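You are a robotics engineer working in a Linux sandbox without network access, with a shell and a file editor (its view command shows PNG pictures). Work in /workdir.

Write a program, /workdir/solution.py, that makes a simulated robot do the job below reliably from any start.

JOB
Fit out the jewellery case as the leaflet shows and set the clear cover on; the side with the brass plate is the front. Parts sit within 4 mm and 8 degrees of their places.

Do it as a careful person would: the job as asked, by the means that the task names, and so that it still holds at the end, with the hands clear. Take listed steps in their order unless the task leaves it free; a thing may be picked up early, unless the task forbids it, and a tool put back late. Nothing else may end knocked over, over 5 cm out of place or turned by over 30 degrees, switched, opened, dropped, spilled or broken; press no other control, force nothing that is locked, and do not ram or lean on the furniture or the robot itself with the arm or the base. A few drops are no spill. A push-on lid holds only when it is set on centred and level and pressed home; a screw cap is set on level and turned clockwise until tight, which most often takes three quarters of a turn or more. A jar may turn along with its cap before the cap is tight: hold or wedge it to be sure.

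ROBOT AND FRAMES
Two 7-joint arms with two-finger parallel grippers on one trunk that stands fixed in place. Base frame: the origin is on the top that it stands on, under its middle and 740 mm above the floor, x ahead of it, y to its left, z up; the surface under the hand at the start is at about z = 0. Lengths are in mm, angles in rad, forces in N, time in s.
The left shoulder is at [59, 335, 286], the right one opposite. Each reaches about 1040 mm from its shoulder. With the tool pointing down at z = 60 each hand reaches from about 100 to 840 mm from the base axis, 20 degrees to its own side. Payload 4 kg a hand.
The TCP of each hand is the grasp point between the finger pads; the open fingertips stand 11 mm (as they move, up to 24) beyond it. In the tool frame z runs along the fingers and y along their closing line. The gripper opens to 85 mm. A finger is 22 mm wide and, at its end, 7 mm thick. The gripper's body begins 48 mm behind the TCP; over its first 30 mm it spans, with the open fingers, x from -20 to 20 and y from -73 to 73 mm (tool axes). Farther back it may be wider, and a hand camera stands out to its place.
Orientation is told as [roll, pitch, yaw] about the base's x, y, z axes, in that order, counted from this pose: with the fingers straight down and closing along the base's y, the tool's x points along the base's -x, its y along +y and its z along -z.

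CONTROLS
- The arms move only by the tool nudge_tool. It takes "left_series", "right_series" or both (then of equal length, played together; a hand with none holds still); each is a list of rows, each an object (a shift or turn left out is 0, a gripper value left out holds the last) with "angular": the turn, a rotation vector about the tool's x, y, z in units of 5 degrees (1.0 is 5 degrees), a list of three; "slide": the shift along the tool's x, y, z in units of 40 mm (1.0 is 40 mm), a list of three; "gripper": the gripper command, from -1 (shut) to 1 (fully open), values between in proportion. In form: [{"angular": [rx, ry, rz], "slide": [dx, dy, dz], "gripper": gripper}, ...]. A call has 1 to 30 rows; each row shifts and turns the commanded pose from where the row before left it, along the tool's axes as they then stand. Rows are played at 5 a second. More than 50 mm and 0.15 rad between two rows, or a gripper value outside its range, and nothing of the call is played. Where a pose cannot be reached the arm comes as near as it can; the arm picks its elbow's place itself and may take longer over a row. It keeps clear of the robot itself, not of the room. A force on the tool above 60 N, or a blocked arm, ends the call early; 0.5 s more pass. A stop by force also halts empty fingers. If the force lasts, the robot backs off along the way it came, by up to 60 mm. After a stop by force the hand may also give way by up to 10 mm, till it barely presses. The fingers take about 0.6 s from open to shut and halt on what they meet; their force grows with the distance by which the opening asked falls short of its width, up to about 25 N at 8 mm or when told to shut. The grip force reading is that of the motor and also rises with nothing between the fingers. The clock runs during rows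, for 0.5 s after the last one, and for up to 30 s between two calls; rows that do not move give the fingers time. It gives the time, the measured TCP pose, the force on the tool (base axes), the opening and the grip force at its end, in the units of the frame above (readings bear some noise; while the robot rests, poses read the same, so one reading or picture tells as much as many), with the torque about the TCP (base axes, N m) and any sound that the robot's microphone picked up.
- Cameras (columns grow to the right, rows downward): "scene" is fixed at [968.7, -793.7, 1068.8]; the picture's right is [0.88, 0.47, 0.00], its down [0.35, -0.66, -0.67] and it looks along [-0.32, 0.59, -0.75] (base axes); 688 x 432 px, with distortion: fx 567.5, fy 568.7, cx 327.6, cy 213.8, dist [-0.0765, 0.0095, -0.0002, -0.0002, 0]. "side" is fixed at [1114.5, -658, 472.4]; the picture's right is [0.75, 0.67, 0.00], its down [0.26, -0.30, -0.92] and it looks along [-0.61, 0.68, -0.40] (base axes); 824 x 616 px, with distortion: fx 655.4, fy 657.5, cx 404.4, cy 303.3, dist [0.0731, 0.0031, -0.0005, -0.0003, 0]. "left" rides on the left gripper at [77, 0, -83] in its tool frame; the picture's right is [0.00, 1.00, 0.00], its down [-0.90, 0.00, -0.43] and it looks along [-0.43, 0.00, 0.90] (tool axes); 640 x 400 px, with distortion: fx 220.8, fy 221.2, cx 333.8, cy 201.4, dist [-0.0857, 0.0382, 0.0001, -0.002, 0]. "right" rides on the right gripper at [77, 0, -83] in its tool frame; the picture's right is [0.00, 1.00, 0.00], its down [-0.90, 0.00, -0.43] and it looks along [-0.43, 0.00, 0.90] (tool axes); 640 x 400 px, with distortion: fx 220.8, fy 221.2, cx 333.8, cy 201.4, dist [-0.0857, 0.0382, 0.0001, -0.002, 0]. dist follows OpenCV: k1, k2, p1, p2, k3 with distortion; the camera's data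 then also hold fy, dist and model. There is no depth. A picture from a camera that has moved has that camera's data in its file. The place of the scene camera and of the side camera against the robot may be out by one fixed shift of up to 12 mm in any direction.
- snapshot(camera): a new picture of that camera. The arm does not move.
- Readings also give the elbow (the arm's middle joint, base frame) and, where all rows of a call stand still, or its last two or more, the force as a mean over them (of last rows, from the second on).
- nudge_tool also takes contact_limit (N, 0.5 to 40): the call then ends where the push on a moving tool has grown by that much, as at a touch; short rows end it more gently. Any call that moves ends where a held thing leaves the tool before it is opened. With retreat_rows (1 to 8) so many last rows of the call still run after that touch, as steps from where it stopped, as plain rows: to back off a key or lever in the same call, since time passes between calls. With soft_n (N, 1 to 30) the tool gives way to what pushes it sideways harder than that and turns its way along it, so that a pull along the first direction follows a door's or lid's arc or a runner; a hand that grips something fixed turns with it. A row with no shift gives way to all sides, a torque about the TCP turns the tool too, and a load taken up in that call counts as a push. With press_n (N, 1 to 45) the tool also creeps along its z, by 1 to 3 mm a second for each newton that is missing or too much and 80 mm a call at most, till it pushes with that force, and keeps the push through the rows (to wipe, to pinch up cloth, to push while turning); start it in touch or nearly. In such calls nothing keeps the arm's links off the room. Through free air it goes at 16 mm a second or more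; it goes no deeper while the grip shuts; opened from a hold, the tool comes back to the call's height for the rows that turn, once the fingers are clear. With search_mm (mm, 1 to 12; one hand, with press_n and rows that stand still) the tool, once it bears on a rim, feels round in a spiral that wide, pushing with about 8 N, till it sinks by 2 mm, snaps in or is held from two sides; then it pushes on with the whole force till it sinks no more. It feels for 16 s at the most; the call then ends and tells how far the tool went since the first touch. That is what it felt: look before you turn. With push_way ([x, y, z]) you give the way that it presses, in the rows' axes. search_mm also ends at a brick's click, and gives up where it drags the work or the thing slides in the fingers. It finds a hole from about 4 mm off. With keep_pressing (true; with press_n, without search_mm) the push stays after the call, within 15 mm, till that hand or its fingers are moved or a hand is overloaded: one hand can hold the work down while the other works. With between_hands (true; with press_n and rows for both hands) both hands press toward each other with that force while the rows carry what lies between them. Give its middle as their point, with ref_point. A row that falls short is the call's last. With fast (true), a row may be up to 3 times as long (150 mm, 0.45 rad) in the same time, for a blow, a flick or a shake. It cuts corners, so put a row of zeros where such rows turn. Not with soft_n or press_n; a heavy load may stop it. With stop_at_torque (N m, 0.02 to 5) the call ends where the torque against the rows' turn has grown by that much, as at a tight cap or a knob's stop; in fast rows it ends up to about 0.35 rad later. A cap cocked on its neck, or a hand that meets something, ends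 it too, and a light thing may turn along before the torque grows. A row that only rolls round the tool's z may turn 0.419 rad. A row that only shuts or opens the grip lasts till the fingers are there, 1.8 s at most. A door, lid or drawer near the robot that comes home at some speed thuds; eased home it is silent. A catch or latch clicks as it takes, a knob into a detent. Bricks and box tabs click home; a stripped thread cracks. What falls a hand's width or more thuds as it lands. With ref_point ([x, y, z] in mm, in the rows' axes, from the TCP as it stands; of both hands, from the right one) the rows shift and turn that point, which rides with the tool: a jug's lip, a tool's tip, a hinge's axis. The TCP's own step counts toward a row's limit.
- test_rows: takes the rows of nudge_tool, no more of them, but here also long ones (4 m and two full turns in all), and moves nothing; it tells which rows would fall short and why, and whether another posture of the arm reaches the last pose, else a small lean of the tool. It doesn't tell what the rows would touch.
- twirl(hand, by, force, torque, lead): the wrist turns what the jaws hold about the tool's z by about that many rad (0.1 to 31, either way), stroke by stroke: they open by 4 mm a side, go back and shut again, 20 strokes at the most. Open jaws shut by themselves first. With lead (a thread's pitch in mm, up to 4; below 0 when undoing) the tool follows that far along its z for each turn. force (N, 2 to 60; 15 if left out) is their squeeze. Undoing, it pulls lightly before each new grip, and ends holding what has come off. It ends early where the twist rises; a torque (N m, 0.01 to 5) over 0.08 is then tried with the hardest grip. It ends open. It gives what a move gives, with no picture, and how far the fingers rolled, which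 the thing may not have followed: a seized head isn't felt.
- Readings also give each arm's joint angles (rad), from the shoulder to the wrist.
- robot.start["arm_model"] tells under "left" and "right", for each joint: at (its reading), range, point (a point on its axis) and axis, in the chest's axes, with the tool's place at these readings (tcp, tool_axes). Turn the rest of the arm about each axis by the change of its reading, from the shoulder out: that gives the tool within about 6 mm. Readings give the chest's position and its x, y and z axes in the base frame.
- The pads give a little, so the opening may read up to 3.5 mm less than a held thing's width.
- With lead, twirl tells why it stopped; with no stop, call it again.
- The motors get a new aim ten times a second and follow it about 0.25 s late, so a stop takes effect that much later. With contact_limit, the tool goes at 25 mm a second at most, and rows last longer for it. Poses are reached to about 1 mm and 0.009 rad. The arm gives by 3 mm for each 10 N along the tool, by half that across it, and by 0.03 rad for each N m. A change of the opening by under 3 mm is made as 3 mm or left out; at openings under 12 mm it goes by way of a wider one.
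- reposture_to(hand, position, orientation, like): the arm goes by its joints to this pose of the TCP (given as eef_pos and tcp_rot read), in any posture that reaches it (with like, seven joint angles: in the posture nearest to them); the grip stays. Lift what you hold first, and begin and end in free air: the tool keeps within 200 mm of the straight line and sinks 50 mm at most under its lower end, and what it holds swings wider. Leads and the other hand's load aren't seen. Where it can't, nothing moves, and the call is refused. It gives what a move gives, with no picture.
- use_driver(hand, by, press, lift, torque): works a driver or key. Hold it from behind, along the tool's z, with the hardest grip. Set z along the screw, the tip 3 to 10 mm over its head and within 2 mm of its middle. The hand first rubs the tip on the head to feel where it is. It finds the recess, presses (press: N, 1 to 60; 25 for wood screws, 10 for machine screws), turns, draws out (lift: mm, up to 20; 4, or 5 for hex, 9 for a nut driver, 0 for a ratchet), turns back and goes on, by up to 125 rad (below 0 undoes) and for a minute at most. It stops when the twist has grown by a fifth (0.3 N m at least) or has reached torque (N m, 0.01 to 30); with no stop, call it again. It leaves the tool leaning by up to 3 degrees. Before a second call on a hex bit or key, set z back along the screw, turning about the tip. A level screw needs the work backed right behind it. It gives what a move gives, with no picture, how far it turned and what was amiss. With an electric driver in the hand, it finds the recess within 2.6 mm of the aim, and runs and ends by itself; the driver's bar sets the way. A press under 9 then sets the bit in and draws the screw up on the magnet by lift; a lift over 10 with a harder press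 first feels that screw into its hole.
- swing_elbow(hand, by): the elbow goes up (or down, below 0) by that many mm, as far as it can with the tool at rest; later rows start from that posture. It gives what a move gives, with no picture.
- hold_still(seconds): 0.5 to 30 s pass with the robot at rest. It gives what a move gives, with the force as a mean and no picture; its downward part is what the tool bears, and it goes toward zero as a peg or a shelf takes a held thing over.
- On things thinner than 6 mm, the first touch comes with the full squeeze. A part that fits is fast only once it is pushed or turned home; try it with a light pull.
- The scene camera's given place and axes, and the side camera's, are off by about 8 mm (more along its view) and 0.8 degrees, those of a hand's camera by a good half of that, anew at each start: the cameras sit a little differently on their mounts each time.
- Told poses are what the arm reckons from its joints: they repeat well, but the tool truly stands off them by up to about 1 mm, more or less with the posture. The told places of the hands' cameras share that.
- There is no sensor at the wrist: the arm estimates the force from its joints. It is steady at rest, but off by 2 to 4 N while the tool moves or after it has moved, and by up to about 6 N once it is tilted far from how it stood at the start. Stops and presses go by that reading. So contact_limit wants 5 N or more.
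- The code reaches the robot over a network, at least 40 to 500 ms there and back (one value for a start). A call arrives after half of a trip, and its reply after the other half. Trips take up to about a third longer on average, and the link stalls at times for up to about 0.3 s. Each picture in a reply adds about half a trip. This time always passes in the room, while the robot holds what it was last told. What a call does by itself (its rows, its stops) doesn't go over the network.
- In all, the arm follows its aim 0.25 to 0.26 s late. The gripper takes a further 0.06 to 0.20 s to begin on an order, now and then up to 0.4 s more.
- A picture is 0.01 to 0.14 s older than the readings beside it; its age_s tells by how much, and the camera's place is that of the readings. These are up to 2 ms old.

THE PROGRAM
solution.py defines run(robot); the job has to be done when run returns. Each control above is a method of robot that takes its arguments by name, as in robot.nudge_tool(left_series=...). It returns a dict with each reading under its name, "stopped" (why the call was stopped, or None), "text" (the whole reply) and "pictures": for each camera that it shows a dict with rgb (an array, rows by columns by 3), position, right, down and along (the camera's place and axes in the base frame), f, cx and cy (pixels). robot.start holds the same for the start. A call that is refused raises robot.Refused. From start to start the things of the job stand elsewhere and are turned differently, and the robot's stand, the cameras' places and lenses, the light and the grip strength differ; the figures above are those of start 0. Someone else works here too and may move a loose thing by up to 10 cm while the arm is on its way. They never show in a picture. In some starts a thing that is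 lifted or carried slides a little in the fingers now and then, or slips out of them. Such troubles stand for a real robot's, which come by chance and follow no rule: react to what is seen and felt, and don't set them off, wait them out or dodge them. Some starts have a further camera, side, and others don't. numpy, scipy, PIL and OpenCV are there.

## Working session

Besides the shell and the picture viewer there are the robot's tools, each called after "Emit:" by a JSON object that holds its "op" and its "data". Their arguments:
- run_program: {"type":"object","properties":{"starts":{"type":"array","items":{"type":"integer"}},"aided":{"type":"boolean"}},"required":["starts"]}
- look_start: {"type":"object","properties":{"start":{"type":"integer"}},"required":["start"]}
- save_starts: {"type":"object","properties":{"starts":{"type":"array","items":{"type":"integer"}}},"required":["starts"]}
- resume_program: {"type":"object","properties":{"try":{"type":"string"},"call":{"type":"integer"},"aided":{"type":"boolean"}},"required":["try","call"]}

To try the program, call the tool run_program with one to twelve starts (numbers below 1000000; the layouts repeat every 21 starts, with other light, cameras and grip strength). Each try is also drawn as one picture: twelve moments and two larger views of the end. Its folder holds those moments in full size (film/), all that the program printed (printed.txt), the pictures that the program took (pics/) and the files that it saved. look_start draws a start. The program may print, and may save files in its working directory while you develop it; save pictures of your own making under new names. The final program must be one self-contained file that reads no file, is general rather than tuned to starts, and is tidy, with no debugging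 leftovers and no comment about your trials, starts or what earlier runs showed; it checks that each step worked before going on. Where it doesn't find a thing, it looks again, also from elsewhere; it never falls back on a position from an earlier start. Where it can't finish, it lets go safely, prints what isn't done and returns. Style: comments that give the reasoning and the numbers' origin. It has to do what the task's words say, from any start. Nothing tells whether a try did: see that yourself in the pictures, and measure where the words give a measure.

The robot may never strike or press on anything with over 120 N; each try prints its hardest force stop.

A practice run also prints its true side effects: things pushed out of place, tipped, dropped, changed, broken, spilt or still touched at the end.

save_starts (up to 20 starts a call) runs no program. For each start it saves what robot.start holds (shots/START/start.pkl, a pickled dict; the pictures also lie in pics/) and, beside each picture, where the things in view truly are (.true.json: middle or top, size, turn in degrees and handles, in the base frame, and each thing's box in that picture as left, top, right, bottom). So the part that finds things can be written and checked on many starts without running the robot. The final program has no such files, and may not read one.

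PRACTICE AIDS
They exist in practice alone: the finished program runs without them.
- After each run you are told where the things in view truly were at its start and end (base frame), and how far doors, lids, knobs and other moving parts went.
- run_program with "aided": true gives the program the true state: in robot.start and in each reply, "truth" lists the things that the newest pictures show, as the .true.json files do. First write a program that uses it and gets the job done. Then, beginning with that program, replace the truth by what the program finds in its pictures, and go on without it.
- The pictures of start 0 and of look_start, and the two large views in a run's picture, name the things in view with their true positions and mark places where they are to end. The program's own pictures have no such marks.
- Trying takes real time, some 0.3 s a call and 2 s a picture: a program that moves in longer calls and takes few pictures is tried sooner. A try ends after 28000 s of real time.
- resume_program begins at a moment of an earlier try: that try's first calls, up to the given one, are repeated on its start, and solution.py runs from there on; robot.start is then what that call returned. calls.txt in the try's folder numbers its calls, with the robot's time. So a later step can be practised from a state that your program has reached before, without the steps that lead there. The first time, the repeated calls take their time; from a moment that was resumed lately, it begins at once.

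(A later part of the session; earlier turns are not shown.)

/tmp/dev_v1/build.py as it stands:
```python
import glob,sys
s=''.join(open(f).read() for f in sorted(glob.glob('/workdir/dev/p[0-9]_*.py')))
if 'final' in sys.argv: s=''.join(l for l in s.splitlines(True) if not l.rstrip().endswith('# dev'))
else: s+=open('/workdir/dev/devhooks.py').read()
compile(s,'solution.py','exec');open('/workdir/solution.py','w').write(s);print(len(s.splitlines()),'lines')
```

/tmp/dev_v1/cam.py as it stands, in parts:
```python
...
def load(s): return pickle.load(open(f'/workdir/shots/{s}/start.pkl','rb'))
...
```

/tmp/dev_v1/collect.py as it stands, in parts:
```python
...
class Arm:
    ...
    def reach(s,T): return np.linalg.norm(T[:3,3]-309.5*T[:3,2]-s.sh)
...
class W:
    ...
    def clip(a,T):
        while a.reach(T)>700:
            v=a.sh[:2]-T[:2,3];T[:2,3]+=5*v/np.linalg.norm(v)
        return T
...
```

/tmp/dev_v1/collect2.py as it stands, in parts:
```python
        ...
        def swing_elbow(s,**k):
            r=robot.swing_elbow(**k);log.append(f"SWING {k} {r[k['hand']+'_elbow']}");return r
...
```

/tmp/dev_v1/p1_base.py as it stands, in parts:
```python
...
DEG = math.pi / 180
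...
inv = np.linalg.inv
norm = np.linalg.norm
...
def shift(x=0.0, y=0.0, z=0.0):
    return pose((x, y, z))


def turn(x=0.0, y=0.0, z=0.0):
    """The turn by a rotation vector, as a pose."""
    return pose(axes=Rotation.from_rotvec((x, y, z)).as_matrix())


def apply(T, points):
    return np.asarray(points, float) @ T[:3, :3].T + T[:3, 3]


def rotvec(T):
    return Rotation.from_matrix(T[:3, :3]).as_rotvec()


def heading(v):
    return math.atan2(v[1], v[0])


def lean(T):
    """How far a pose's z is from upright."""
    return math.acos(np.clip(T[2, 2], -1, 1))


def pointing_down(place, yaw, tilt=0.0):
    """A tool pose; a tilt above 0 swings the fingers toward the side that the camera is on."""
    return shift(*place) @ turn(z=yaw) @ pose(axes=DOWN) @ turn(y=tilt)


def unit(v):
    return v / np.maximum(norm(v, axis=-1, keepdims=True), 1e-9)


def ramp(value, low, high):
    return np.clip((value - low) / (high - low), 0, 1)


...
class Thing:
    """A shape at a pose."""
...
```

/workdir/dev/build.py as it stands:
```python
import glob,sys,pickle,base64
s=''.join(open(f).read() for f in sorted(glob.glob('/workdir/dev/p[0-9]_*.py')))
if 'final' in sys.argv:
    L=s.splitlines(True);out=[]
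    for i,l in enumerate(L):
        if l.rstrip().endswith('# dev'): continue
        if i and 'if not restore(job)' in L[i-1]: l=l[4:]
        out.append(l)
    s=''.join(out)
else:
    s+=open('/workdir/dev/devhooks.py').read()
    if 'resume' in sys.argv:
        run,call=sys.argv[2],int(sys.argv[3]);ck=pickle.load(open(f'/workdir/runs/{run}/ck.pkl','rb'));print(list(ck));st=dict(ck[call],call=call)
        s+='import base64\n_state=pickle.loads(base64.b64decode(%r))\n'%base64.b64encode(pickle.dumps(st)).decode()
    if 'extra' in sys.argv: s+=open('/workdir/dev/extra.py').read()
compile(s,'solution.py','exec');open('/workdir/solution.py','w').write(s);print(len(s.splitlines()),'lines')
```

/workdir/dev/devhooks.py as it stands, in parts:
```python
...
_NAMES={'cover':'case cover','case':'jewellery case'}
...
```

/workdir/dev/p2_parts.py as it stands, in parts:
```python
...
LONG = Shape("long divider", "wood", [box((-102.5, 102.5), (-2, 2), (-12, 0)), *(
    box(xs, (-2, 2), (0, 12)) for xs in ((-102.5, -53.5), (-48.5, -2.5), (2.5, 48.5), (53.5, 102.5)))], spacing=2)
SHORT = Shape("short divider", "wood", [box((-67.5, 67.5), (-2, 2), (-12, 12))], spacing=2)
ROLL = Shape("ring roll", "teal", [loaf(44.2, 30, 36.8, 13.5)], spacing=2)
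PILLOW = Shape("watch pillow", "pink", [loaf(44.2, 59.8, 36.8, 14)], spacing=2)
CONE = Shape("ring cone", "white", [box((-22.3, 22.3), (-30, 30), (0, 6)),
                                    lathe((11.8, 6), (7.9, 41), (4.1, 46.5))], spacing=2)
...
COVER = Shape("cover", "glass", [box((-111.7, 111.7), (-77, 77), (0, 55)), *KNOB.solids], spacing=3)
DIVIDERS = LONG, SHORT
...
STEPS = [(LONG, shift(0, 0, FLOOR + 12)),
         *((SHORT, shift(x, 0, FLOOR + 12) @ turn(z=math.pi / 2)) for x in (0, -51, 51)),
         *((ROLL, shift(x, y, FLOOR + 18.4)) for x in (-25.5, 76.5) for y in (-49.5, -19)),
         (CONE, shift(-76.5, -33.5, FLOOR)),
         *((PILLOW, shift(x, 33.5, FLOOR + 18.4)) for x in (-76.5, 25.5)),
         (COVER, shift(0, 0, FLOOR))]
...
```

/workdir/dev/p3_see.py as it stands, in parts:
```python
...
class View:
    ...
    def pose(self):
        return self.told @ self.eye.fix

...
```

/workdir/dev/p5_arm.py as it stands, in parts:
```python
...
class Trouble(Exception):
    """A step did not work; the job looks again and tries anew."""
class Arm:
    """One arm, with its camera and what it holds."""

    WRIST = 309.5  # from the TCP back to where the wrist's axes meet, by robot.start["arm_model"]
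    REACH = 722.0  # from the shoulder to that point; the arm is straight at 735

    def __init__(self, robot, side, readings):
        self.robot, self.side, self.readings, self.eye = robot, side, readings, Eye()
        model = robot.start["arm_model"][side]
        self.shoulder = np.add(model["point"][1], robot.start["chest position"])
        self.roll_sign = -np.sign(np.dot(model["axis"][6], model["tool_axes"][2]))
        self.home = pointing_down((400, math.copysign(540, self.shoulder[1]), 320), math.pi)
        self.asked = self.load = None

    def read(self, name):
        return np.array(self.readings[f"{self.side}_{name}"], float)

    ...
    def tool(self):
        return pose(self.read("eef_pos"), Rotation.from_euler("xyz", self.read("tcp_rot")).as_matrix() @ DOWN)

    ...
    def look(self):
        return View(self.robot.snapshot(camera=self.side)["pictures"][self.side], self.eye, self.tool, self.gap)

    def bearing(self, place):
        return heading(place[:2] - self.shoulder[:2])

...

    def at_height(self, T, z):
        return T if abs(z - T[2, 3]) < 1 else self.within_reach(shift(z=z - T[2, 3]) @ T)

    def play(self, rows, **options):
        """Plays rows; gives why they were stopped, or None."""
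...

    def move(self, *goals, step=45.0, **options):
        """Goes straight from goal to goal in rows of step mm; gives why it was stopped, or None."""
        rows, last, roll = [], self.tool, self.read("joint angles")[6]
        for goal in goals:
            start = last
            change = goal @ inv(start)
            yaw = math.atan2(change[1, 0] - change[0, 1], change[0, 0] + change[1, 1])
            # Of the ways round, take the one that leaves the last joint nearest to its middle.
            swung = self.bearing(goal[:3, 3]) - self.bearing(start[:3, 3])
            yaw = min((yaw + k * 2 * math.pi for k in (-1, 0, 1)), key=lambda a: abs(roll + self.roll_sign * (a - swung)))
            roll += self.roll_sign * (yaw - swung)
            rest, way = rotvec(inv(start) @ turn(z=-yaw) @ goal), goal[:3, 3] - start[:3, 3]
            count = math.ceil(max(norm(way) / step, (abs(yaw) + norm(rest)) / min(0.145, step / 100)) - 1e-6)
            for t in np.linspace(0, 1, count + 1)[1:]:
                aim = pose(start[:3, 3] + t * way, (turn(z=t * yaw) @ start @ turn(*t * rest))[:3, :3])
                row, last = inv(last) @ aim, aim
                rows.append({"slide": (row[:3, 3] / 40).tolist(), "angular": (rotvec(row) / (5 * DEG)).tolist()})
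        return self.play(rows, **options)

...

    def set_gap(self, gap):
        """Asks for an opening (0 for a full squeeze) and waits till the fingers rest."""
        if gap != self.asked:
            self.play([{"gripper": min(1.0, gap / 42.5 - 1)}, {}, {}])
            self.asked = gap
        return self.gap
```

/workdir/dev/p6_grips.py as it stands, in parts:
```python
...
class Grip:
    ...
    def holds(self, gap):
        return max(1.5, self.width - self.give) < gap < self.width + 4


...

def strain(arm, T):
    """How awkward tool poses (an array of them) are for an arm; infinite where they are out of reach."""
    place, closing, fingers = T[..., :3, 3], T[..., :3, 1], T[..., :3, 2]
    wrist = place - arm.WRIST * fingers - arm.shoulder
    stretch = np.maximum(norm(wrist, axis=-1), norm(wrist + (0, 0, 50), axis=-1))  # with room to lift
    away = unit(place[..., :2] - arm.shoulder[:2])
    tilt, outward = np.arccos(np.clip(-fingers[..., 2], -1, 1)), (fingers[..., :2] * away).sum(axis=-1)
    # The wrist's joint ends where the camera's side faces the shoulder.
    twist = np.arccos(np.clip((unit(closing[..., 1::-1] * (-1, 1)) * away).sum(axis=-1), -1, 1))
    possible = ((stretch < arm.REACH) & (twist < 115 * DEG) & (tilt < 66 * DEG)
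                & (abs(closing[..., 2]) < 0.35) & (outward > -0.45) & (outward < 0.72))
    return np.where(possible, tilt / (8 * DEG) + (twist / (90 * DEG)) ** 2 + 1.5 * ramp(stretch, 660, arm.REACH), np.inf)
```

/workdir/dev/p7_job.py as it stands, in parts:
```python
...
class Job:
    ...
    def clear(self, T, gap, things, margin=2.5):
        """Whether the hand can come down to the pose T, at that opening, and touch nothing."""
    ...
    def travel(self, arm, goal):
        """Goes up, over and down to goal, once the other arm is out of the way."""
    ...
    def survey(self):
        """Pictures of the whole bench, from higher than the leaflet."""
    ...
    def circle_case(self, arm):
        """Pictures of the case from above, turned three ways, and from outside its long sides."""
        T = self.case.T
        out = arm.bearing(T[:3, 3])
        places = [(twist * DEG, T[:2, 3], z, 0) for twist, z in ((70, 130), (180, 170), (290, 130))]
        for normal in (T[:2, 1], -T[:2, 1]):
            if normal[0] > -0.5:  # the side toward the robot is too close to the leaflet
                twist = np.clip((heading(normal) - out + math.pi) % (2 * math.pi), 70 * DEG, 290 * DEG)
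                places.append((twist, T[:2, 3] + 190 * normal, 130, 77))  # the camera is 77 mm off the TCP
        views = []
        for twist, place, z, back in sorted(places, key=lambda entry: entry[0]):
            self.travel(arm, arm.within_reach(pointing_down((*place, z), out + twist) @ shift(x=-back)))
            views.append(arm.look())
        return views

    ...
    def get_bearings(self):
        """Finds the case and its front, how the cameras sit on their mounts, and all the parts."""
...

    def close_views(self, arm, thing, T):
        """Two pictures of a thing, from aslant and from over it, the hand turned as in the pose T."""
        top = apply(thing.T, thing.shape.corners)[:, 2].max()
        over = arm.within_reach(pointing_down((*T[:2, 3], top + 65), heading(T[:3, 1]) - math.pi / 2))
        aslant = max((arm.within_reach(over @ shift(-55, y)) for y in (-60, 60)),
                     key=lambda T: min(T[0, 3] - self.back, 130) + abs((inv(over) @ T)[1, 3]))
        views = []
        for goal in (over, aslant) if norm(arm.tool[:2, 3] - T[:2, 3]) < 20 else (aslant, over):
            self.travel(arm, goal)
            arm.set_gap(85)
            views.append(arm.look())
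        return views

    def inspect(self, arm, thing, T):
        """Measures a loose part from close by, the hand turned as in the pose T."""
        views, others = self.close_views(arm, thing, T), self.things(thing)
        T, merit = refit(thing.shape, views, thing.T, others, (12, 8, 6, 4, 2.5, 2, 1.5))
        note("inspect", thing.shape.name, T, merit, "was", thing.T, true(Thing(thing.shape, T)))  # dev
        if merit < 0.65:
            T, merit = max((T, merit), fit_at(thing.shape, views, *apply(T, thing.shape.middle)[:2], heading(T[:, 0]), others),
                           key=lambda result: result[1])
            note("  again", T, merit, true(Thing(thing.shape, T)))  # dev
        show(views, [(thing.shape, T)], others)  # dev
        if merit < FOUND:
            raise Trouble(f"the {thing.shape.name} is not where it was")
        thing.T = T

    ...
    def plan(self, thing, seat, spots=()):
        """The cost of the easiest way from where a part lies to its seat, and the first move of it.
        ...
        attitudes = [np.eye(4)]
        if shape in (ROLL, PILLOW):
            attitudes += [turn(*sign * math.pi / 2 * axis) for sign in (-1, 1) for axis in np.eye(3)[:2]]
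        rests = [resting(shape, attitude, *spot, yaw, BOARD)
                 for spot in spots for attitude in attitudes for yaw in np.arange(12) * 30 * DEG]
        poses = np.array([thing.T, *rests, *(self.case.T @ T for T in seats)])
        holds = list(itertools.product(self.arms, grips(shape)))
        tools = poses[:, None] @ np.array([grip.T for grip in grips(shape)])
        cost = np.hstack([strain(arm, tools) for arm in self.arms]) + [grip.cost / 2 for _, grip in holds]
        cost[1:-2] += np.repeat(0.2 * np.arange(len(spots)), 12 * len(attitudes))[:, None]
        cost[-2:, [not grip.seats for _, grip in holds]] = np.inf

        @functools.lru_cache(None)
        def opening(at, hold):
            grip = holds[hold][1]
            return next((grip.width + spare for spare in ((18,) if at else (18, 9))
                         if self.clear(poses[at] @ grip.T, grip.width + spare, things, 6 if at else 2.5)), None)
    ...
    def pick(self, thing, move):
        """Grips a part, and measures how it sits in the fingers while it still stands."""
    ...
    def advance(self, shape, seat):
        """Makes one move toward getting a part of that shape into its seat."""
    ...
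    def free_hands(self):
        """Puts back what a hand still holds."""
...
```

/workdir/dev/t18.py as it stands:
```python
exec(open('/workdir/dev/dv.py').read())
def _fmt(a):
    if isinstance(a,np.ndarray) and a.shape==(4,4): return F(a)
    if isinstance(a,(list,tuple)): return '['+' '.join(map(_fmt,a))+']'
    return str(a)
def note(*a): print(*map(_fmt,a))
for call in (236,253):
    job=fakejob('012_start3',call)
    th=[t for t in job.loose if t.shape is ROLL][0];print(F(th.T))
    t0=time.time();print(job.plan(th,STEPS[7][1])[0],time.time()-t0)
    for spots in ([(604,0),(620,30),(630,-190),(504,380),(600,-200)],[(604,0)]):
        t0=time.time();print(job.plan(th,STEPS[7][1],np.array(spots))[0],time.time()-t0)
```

View /workdir/v/a.png

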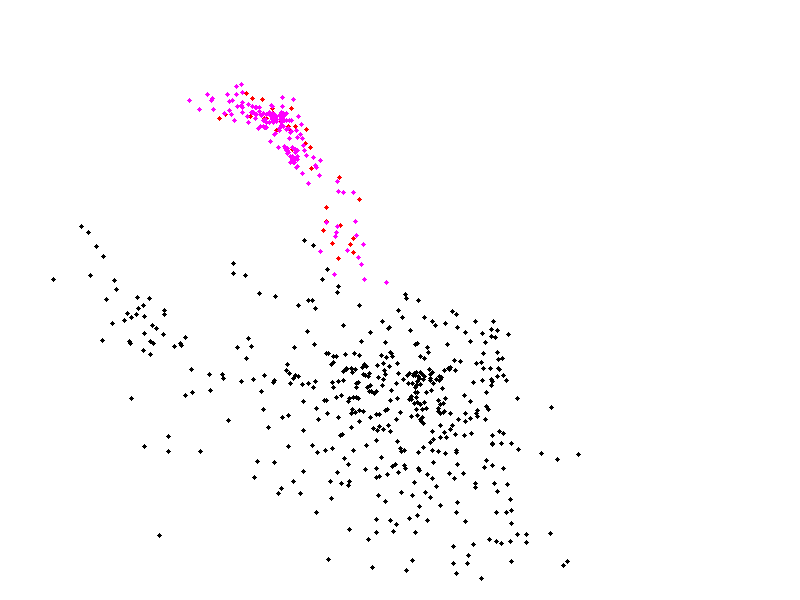

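```bash
cd /workdir; cp -r dev dev_v1; python3 - <<'E'
p='dev/p5_arm.py';s=open(p).read()
a=s.index('    WRIST = 309.5');b=s.index('    def __init__')
s=s[:a]+'''    # From robot.start["arm_model"]: shoulder to elbow, elbow to wrist, wrist to TCP.
    UPPER, FORE, WRIST = 420.8, 314.3, 309.5
    REACH = 722.0  # from the shoulder to the wrist; the arm is straight at 735

'''+s[b:]
a=s.index('    def bearing');b=s.index('    def at_height')
s=s[:a]+'''    def wrist(self, T):
        """From the shoulder to the wrist, for a tool pose or an array of them."""
        return T[..., :3, 3] - self.WRIST * T[..., :3, 2] - self.shoulder

    def posture(self, T):
        """For tool poses, with the elbow at its highest: the upper arm's slope, the wrist's bend and its roll."""
        wrist = self.wrist(T)
        stretch = norm(wrist, axis=-1, keepdims=True)
        slope = np.arcsin(wrist[..., 2:] / stretch) + np.arccos(np.clip(
            (self.UPPER ** 2 + stretch ** 2 - self.FORE ** 2) / (2 * self.UPPER * stretch), -1, 1))
        elbow = self.UPPER * np.concatenate([np.cos(slope) * unit(wrist[..., :2]), np.sin(slope)], axis=-1)
        x, y, z = np.einsum("...i,...ij->j...", unit(wrist - elbow), T[..., :3, :3])
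        return slope[..., 0], np.arccos(np.clip(z, -1, 1)), np.arctan2(y, x)

    def within_reach(self, T, spare=0.0):
        """The pose, drawn toward the shoulder as far as needed."""
        wrist = self.wrist(T)
        excess = norm(wrist[:2]) - math.sqrt((self.REACH + spare) ** 2 - wrist[2] ** 2)
        return shift(*-max(excess, 0) * unit(wrist[:2])) @ T

'''+s[b:]
a=s.index('    def move(');b=s.index('    def set_gap')
s=s[:a]+'''    def path(self, start, goal, step, turns):
        """Poses step mm apart on the straight way to goal, with so many extra turns about the vertical."""
        change, way = goal @ inv(start), goal[:3, 3] - start[:3, 3]
        yaw = math.atan2(change[1, 0] - change[0, 1], change[0, 0] + change[1, 1]) + turns * 2 * math.pi
        rest = rotvec(inv(start) @ turn(z=-yaw) @ goal)
        count = math.ceil(max(norm(way) / step, (abs(yaw) + norm(rest)) / min(0.145, step / 100), 1e-9))
        return [self.within_reach(pose(start[:3, 3] + t * way, (turn(z=t * yaw) @ start @ turn(*t * rest))[:3, :3]), 5)
                for t in np.linspace(0, 1, count + 1)[1:]]

    def move(self, *goals, step=40.0, **options):
        """Goes straight from goal to goal in rows of step mm; gives why it was stopped, or None."""
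        poses, roll = [self.tool], self.roll_sign * self.read("joint angles")[6]
        for goal in goals:
            # The last joint ends at a roll of 175 degrees: go the way round that stays farthest from it.
            rolls = {turns: np.unwrap(np.r_[roll, self.posture(np.array(self.path(poses[-1], goal, 40, turns)))[2]])
                     for turns in (0, -1, 1)}
            turns = min(rolls, key=lambda turns: abs(rolls[turns][1:]).max())
            poses, roll = poses + self.path(poses[-1], goal, step, turns), rolls[turns][-1]
        rows = [inv(before) @ after for before, after in zip(poses, poses[1:])]
        return self.play([{"slide": (row[:3, 3] / 40).tolist(), "angular": (rotvec(row) / (5 * DEG)).tolist()}
                          for row in rows], **options)

    def go(self, *goals, **options):
        """A move through free air: a stop, or not getting there, is a trouble."""
        for path in (goals, goals[-1:], goals[-1:]):
            stopped = self.move(*path, **options)
            if stopped:
                raise Trouble(f"the {self.side} arm was {stopped.split(';')[0]}")
            if self.load and not self.load.grip.holds(self.gap):
                raise Trouble(f"the {self.load.shape.name} slipped out of the fingers")
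            self.raise_elbow()
            miss = inv(goals[-1]) @ self.tool
            if norm(miss[:3, 3]) < 5 and norm(rotvec(miss)) < 0.03:
                return
            note("not there", miss, self.read("joint angles"), [float(a) for a in self.posture(self.tool)])  # dev
        raise Trouble(f"the {self.side} arm fell short of its goal")

    def raise_elbow(self):
        """An elbow that has sunk to the side could sweep the leaflet."""
        along, out = unit(self.wrist(self.tool)), self.read("elbow") - self.shoulder
        out -= along * (out @ along)
        sunk = norm(out) * norm(along[:2]) - out[2]
        if sunk > 0.25 * norm(out):
            note("elbow", sunk, norm(out), self.tool, self.read("joint angles"), [float(a) for a in self.posture(self.tool)])  # dev
            self.readings.update(self.robot.swing_elbow(hand=self.side, by=float(sunk)))

'''+s[b:]
open(p,'w').write(s)

p='dev/p6_grips.py';s=open(p).read()
a=s.index('def strain')
s=s[:a]+'''def strain(arm, T):
    """How awkward tool poses (an array of them) are for an arm; infinite where they are out of reach."""
    wrist, tilt = arm.wrist(T), np.arccos(np.clip(-T[..., 2, 2], -1, 1))
    stretch = np.maximum(norm(wrist, axis=-1), norm(wrist + (0, 0, 50), axis=-1))  # with room to lift
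    slope, bend, roll = arm.posture(T)
    # A flatter upper arm grazes the leaflet; the wrist flips round when straight and ends at 2.04 rad.
    possible = (stretch < arm.REACH) & (slope > 0.26) & (bend > 0.5) & (bend < 1.9) & (abs(roll) < 2.2) & (tilt < 66 * DEG)
    return np.where(possible, tilt / (8 * DEG) + (roll / (90 * DEG)) ** 2 + 1.5 * ramp(stretch, 660, arm.REACH), np.inf)
'''
open(p,'w').write(s)

p='dev/p7_job.py';s=open(p).read()
s=s.replace("out = arm.bearing(T[:3, 3])","out = heading(T[:3, 3] - arm.shoulder)")
a=s.index('    def close_views');b=s.index('    def inspect')
s=s[:a]+'''    def close_views(self, arm, thing, T):
        """Pictures of a thing from either side and from over it, the hand turned as in the pose T."""
        top = apply(thing.T, thing.shape.corners)[:, 2].max()
        over = pointing_down((*T[:2, 3], top + 55), heading(T[:3, 1]) - math.pi / 2)
        goals = sorted((over @ shift(-45, y) for y in (-115, 115)), key=lambda T: norm((T - arm.tool)[:3, 3]))
        views = []
        for goal in (over, *goals) if norm(arm.tool[:2, 3] - T[:2, 3]) < 20 else (*goals, over):
            while not self.clear(arm.within_reach(goal), 85, self.things(), 12):
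                goal = shift(4, 0, 10) @ goal
            self.travel(arm, arm.within_reach(goal))
            arm.set_gap(85)
            views.append(arm.look())
        return views

'''+s[b:]
s=s.replace("cost = np.hstack([strain(arm, tools) for arm in self.arms]) + [grip.cost / 2 for _, grip in holds]",
"cost = np.hstack([np.where(abs(tools[..., 2, 1]) < 0.35, strain(arm, tools), np.inf) for arm in self.arms])\n        cost += [grip.cost / 2 for _, grip in holds]")
open(p,'w').write(s)
E
cat > dev/extra.py <<'E'

# ---- scenario: drop things on purpose and photograph them
import random
_sc=[]
def _truth_things(name): return [t for t in (_truth[0] or []) if t['name']==_NAMES.get(name,name)]
def _shoot(job,shape,near,tag):
    arm=min(job.arms,key=lambda a:norm(a.shoulder[:2]-near[:2]))
    job.travel(arm,arm.within_reach(pointing_down((max(near[0],job.back+90),near[1],230),math.pi)));arm.set_gap(85);arm.look()
    tt=_truth_things(shape.name)
    if not tt: note('LOST',tag);return
    t=min(tt,key=lambda t:norm(np.array(t['centre'][:2])-near[:2]));note('DROPPED',tag,shape.name,near,t)
    if t['centre'][2]<-5: return
    th=Thing(shape,shift(*t['centre'])@turn(z=t['yaw']*DEG)@shift(*-shape.middle))
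    out=heading(th.middle-arm.shoulder)+math.pi;yaw=(t['yaw']+(0 if shape in DIVIDERS else 90))*DEG
    yaw=out+(yaw-out+math.pi/2)%math.pi-math.pi/2
    job.loose.append(th)
    vs=job.close_views(arm,th,pointing_down(th.middle,yaw))
    _sc.append(dict(tag=tag,name=shape.name,views=[v.number for v in vs],truth=t,case=job.case.T,seated=len(job.seated),loose=[(x.shape.name,x.T) for x in job.loose if x is not th]))
    th.dropped=True
def _drop(job,shape,where,rng):
    things=[t for t in job.loose if t.shape is shape and not hasattr(t,'dropped')]
    seat=next(T for s,T in STEPS if s is shape)
    plans=[(*job.plan(t,seat),t) for t in things];plans=[p for p in plans if p[1]]
    if not plans: return
    _,move,th=min(plans,key=lambda p:p[0]);arm=move.arm
    job.inspect(arm,th,th.T@move.grip.T);_,move=job.plan(th,seat)
    if not move: return
    arm=move.arm;job.pick(th,move);a=arm.tool
    b=job.case.T@shift(z=54)@move.seat@inv(arm.load.held)
    f={'near':rng.uniform(0,.2),'mid':rng.uniform(.35,.65),'case':rng.uniform(.85,1.)}[where]
    ps=[a]+arm.path(a,b,10,0);g=ps[int(f*(len(ps)-1))].copy();g[2,3]=b[2,3]
    if where=='case': g[:2,3]+=[rng.uniform(-20,20),rng.uniform(-20,20)]
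    job.travel(arm,g);near=apply(arm.tool@arm.load.held,shape.middle);arm.load=None
    d=inv(arm.tool)[:3,:3]@unit((b-a)[:3,3]*(1,1,0))*rng.choice((0,.4,.8))*(where!='case')
    arm.play([{'slide':d.tolist(),'gripper':1.0},{'slide':d.tolist()},{},{},{}]);arm.asked=85
    _shoot(job,shape,near,where)
def _run(robot):
    job=Job(robot);job.get_bearings();rng=random.Random(int(1000*abs(robot.start['left_eef_pos'][0])));variant=rng.random()<.5
    try:
        for th in list(job.loose):
            if th.shape in(ROLL,PILLOW) and lean(th.T)>.1: job.loose.remove(th);_shoot(job,th.shape,th.middle,'start')
        if variant:
            todo=[(LONG,rng.choice(('near','mid','case'))),(SHORT,'near'),(SHORT,'mid'),(ROLL,'near'),(PILLOW,'near'),(CONE,'near'),(ROLL,'mid'),(COVER,'near')]
        else:
            for k in range(rng.choice((2,3))): job.advance(*STEPS[len(job.seated)])
            if rng.random()<.5: todo=[(SHORT,'case'),(ROLL,'near'),(CONE,'mid'),(PILLOW,'mid'),(COVER,'mid')]
            else:
                while len(job.seated)<5: job.advance(*STEPS[len(job.seated)])
                todo=[(ROLL,'case'),(CONE,'case'),(PILLOW,'case'),(ROLL,'near'),(COVER,'case')]
        for shape,where in todo:
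            try:
                if shape is COVER: _sc.append(dict(tag='survey',views=[v.number for v in job.survey()],case=job.case.T,seated=len(job.seated)))
                _drop(job,shape,where,rng)
            except Trouble as e: note('TROUBLE',e);job.free_hands()
    finally:
        pickle.dump(_sc,open('sc.pkl','wb'))
E
python3 dev/build.py extra; cd dev; python3 t18.py 2>&1 | tail -8
```

```text
1370 lines
  plan 49.114931961812886 [[right <733.6 -127.4 15.0|90.0 -0.0 71.2> <733.6 -127.4 30.1|-180.0 -0.0 -18.8>] [right <630.0 -190.0 21.0|90.0 0.0 0.0> <630.0 -190.0 36.1|180.0 -0.0 -90.0>] [right <630.0 -190.0 21.0|90.0 0.0 0.0> <630.0 -211.9 39.4|180.0 50.0 -90.0>] [right <620.0 30.0 24.4|0.0 0.0 -150.0> <629.2 14.1 46.3|180.0 -40.0 120.0>] [left <620.0 30.0 24.4|0.0 0.0 -150.0> <620.0 30.0 53.4|-180.0 0.0 -60.0>] [left <532.6 100.2 30.6|-0.1 -0.1 -83.7> <532.6 100.3 59.7|179.9 0.1 6.3>]]
49.114931961812886 0.6757166385650635
inf 0.24708986282348633
<604.0 0.1 21.1|90.1 0.0 90.1>
inf 0.0013744831085205078
  plan 47.865218352564305 [[right <604.0 0.1 21.1|90.1 0.0 90.1> <604.0 0.1 36.2|180.0 0.1 0.1>] [right <630.0 -190.0 21.0|90.0 0.0 0.0> <630.0 -190.0 36.1|180.0 -0.0 -90.0>] [right <630.0 -190.0 21.0|90.0 0.0 0.0> <630.0 -211.9 39.4|180.0 50.0 -90.0>] [right <620.0 30.0 24.4|0.0 0.0 -150.0> <629.2 14.1 46.3|180.0 -40.0 120.0>] [left <620.0 30.0 24.4|0.0 0.0 -150.0> <620.0 30.0 53.4|-180.0 0.0 -60.0>] [left <532.6 100.2 30.6|-0.1 -0.1 -83.7> <532.6 100.3 59.7|179.9 0.1 6.3>]]
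47.865218352564305 0.654597282409668
inf 0.26721954345703125
```

```bash
cd /workdir; python3 - <<'E'
p='dev/p5_arm.py';s=open(p).read()
s=s.replace('''        return [self.within_reach(pose(start[:3, 3] + t * way, (turn(z=t * yaw) @ start @ turn(*t * rest))[:3, :3]), 5)
                for t in np.linspace(0, 1, count + 1)[1:]]
''','''        poses = [self.within_reach(pose(start[:3, 3] + t * way, (turn(z=t * yaw) @ start @ turn(*t * rest))[:3, :3]), 5)
                 for t in np.linspace(0, 1, count + 1)[1:]]
        longest = norm(np.diff([start, *poses], axis=0)[:, :3, 3], axis=1).max()
        return poses if longest < 49 else self.path(start, goal, step / 2, turns)  # a row has 50 mm at most
''')
open(p,'w').write(s)
E
python3 dev/build.py extra
```

```text
1372 lines
```

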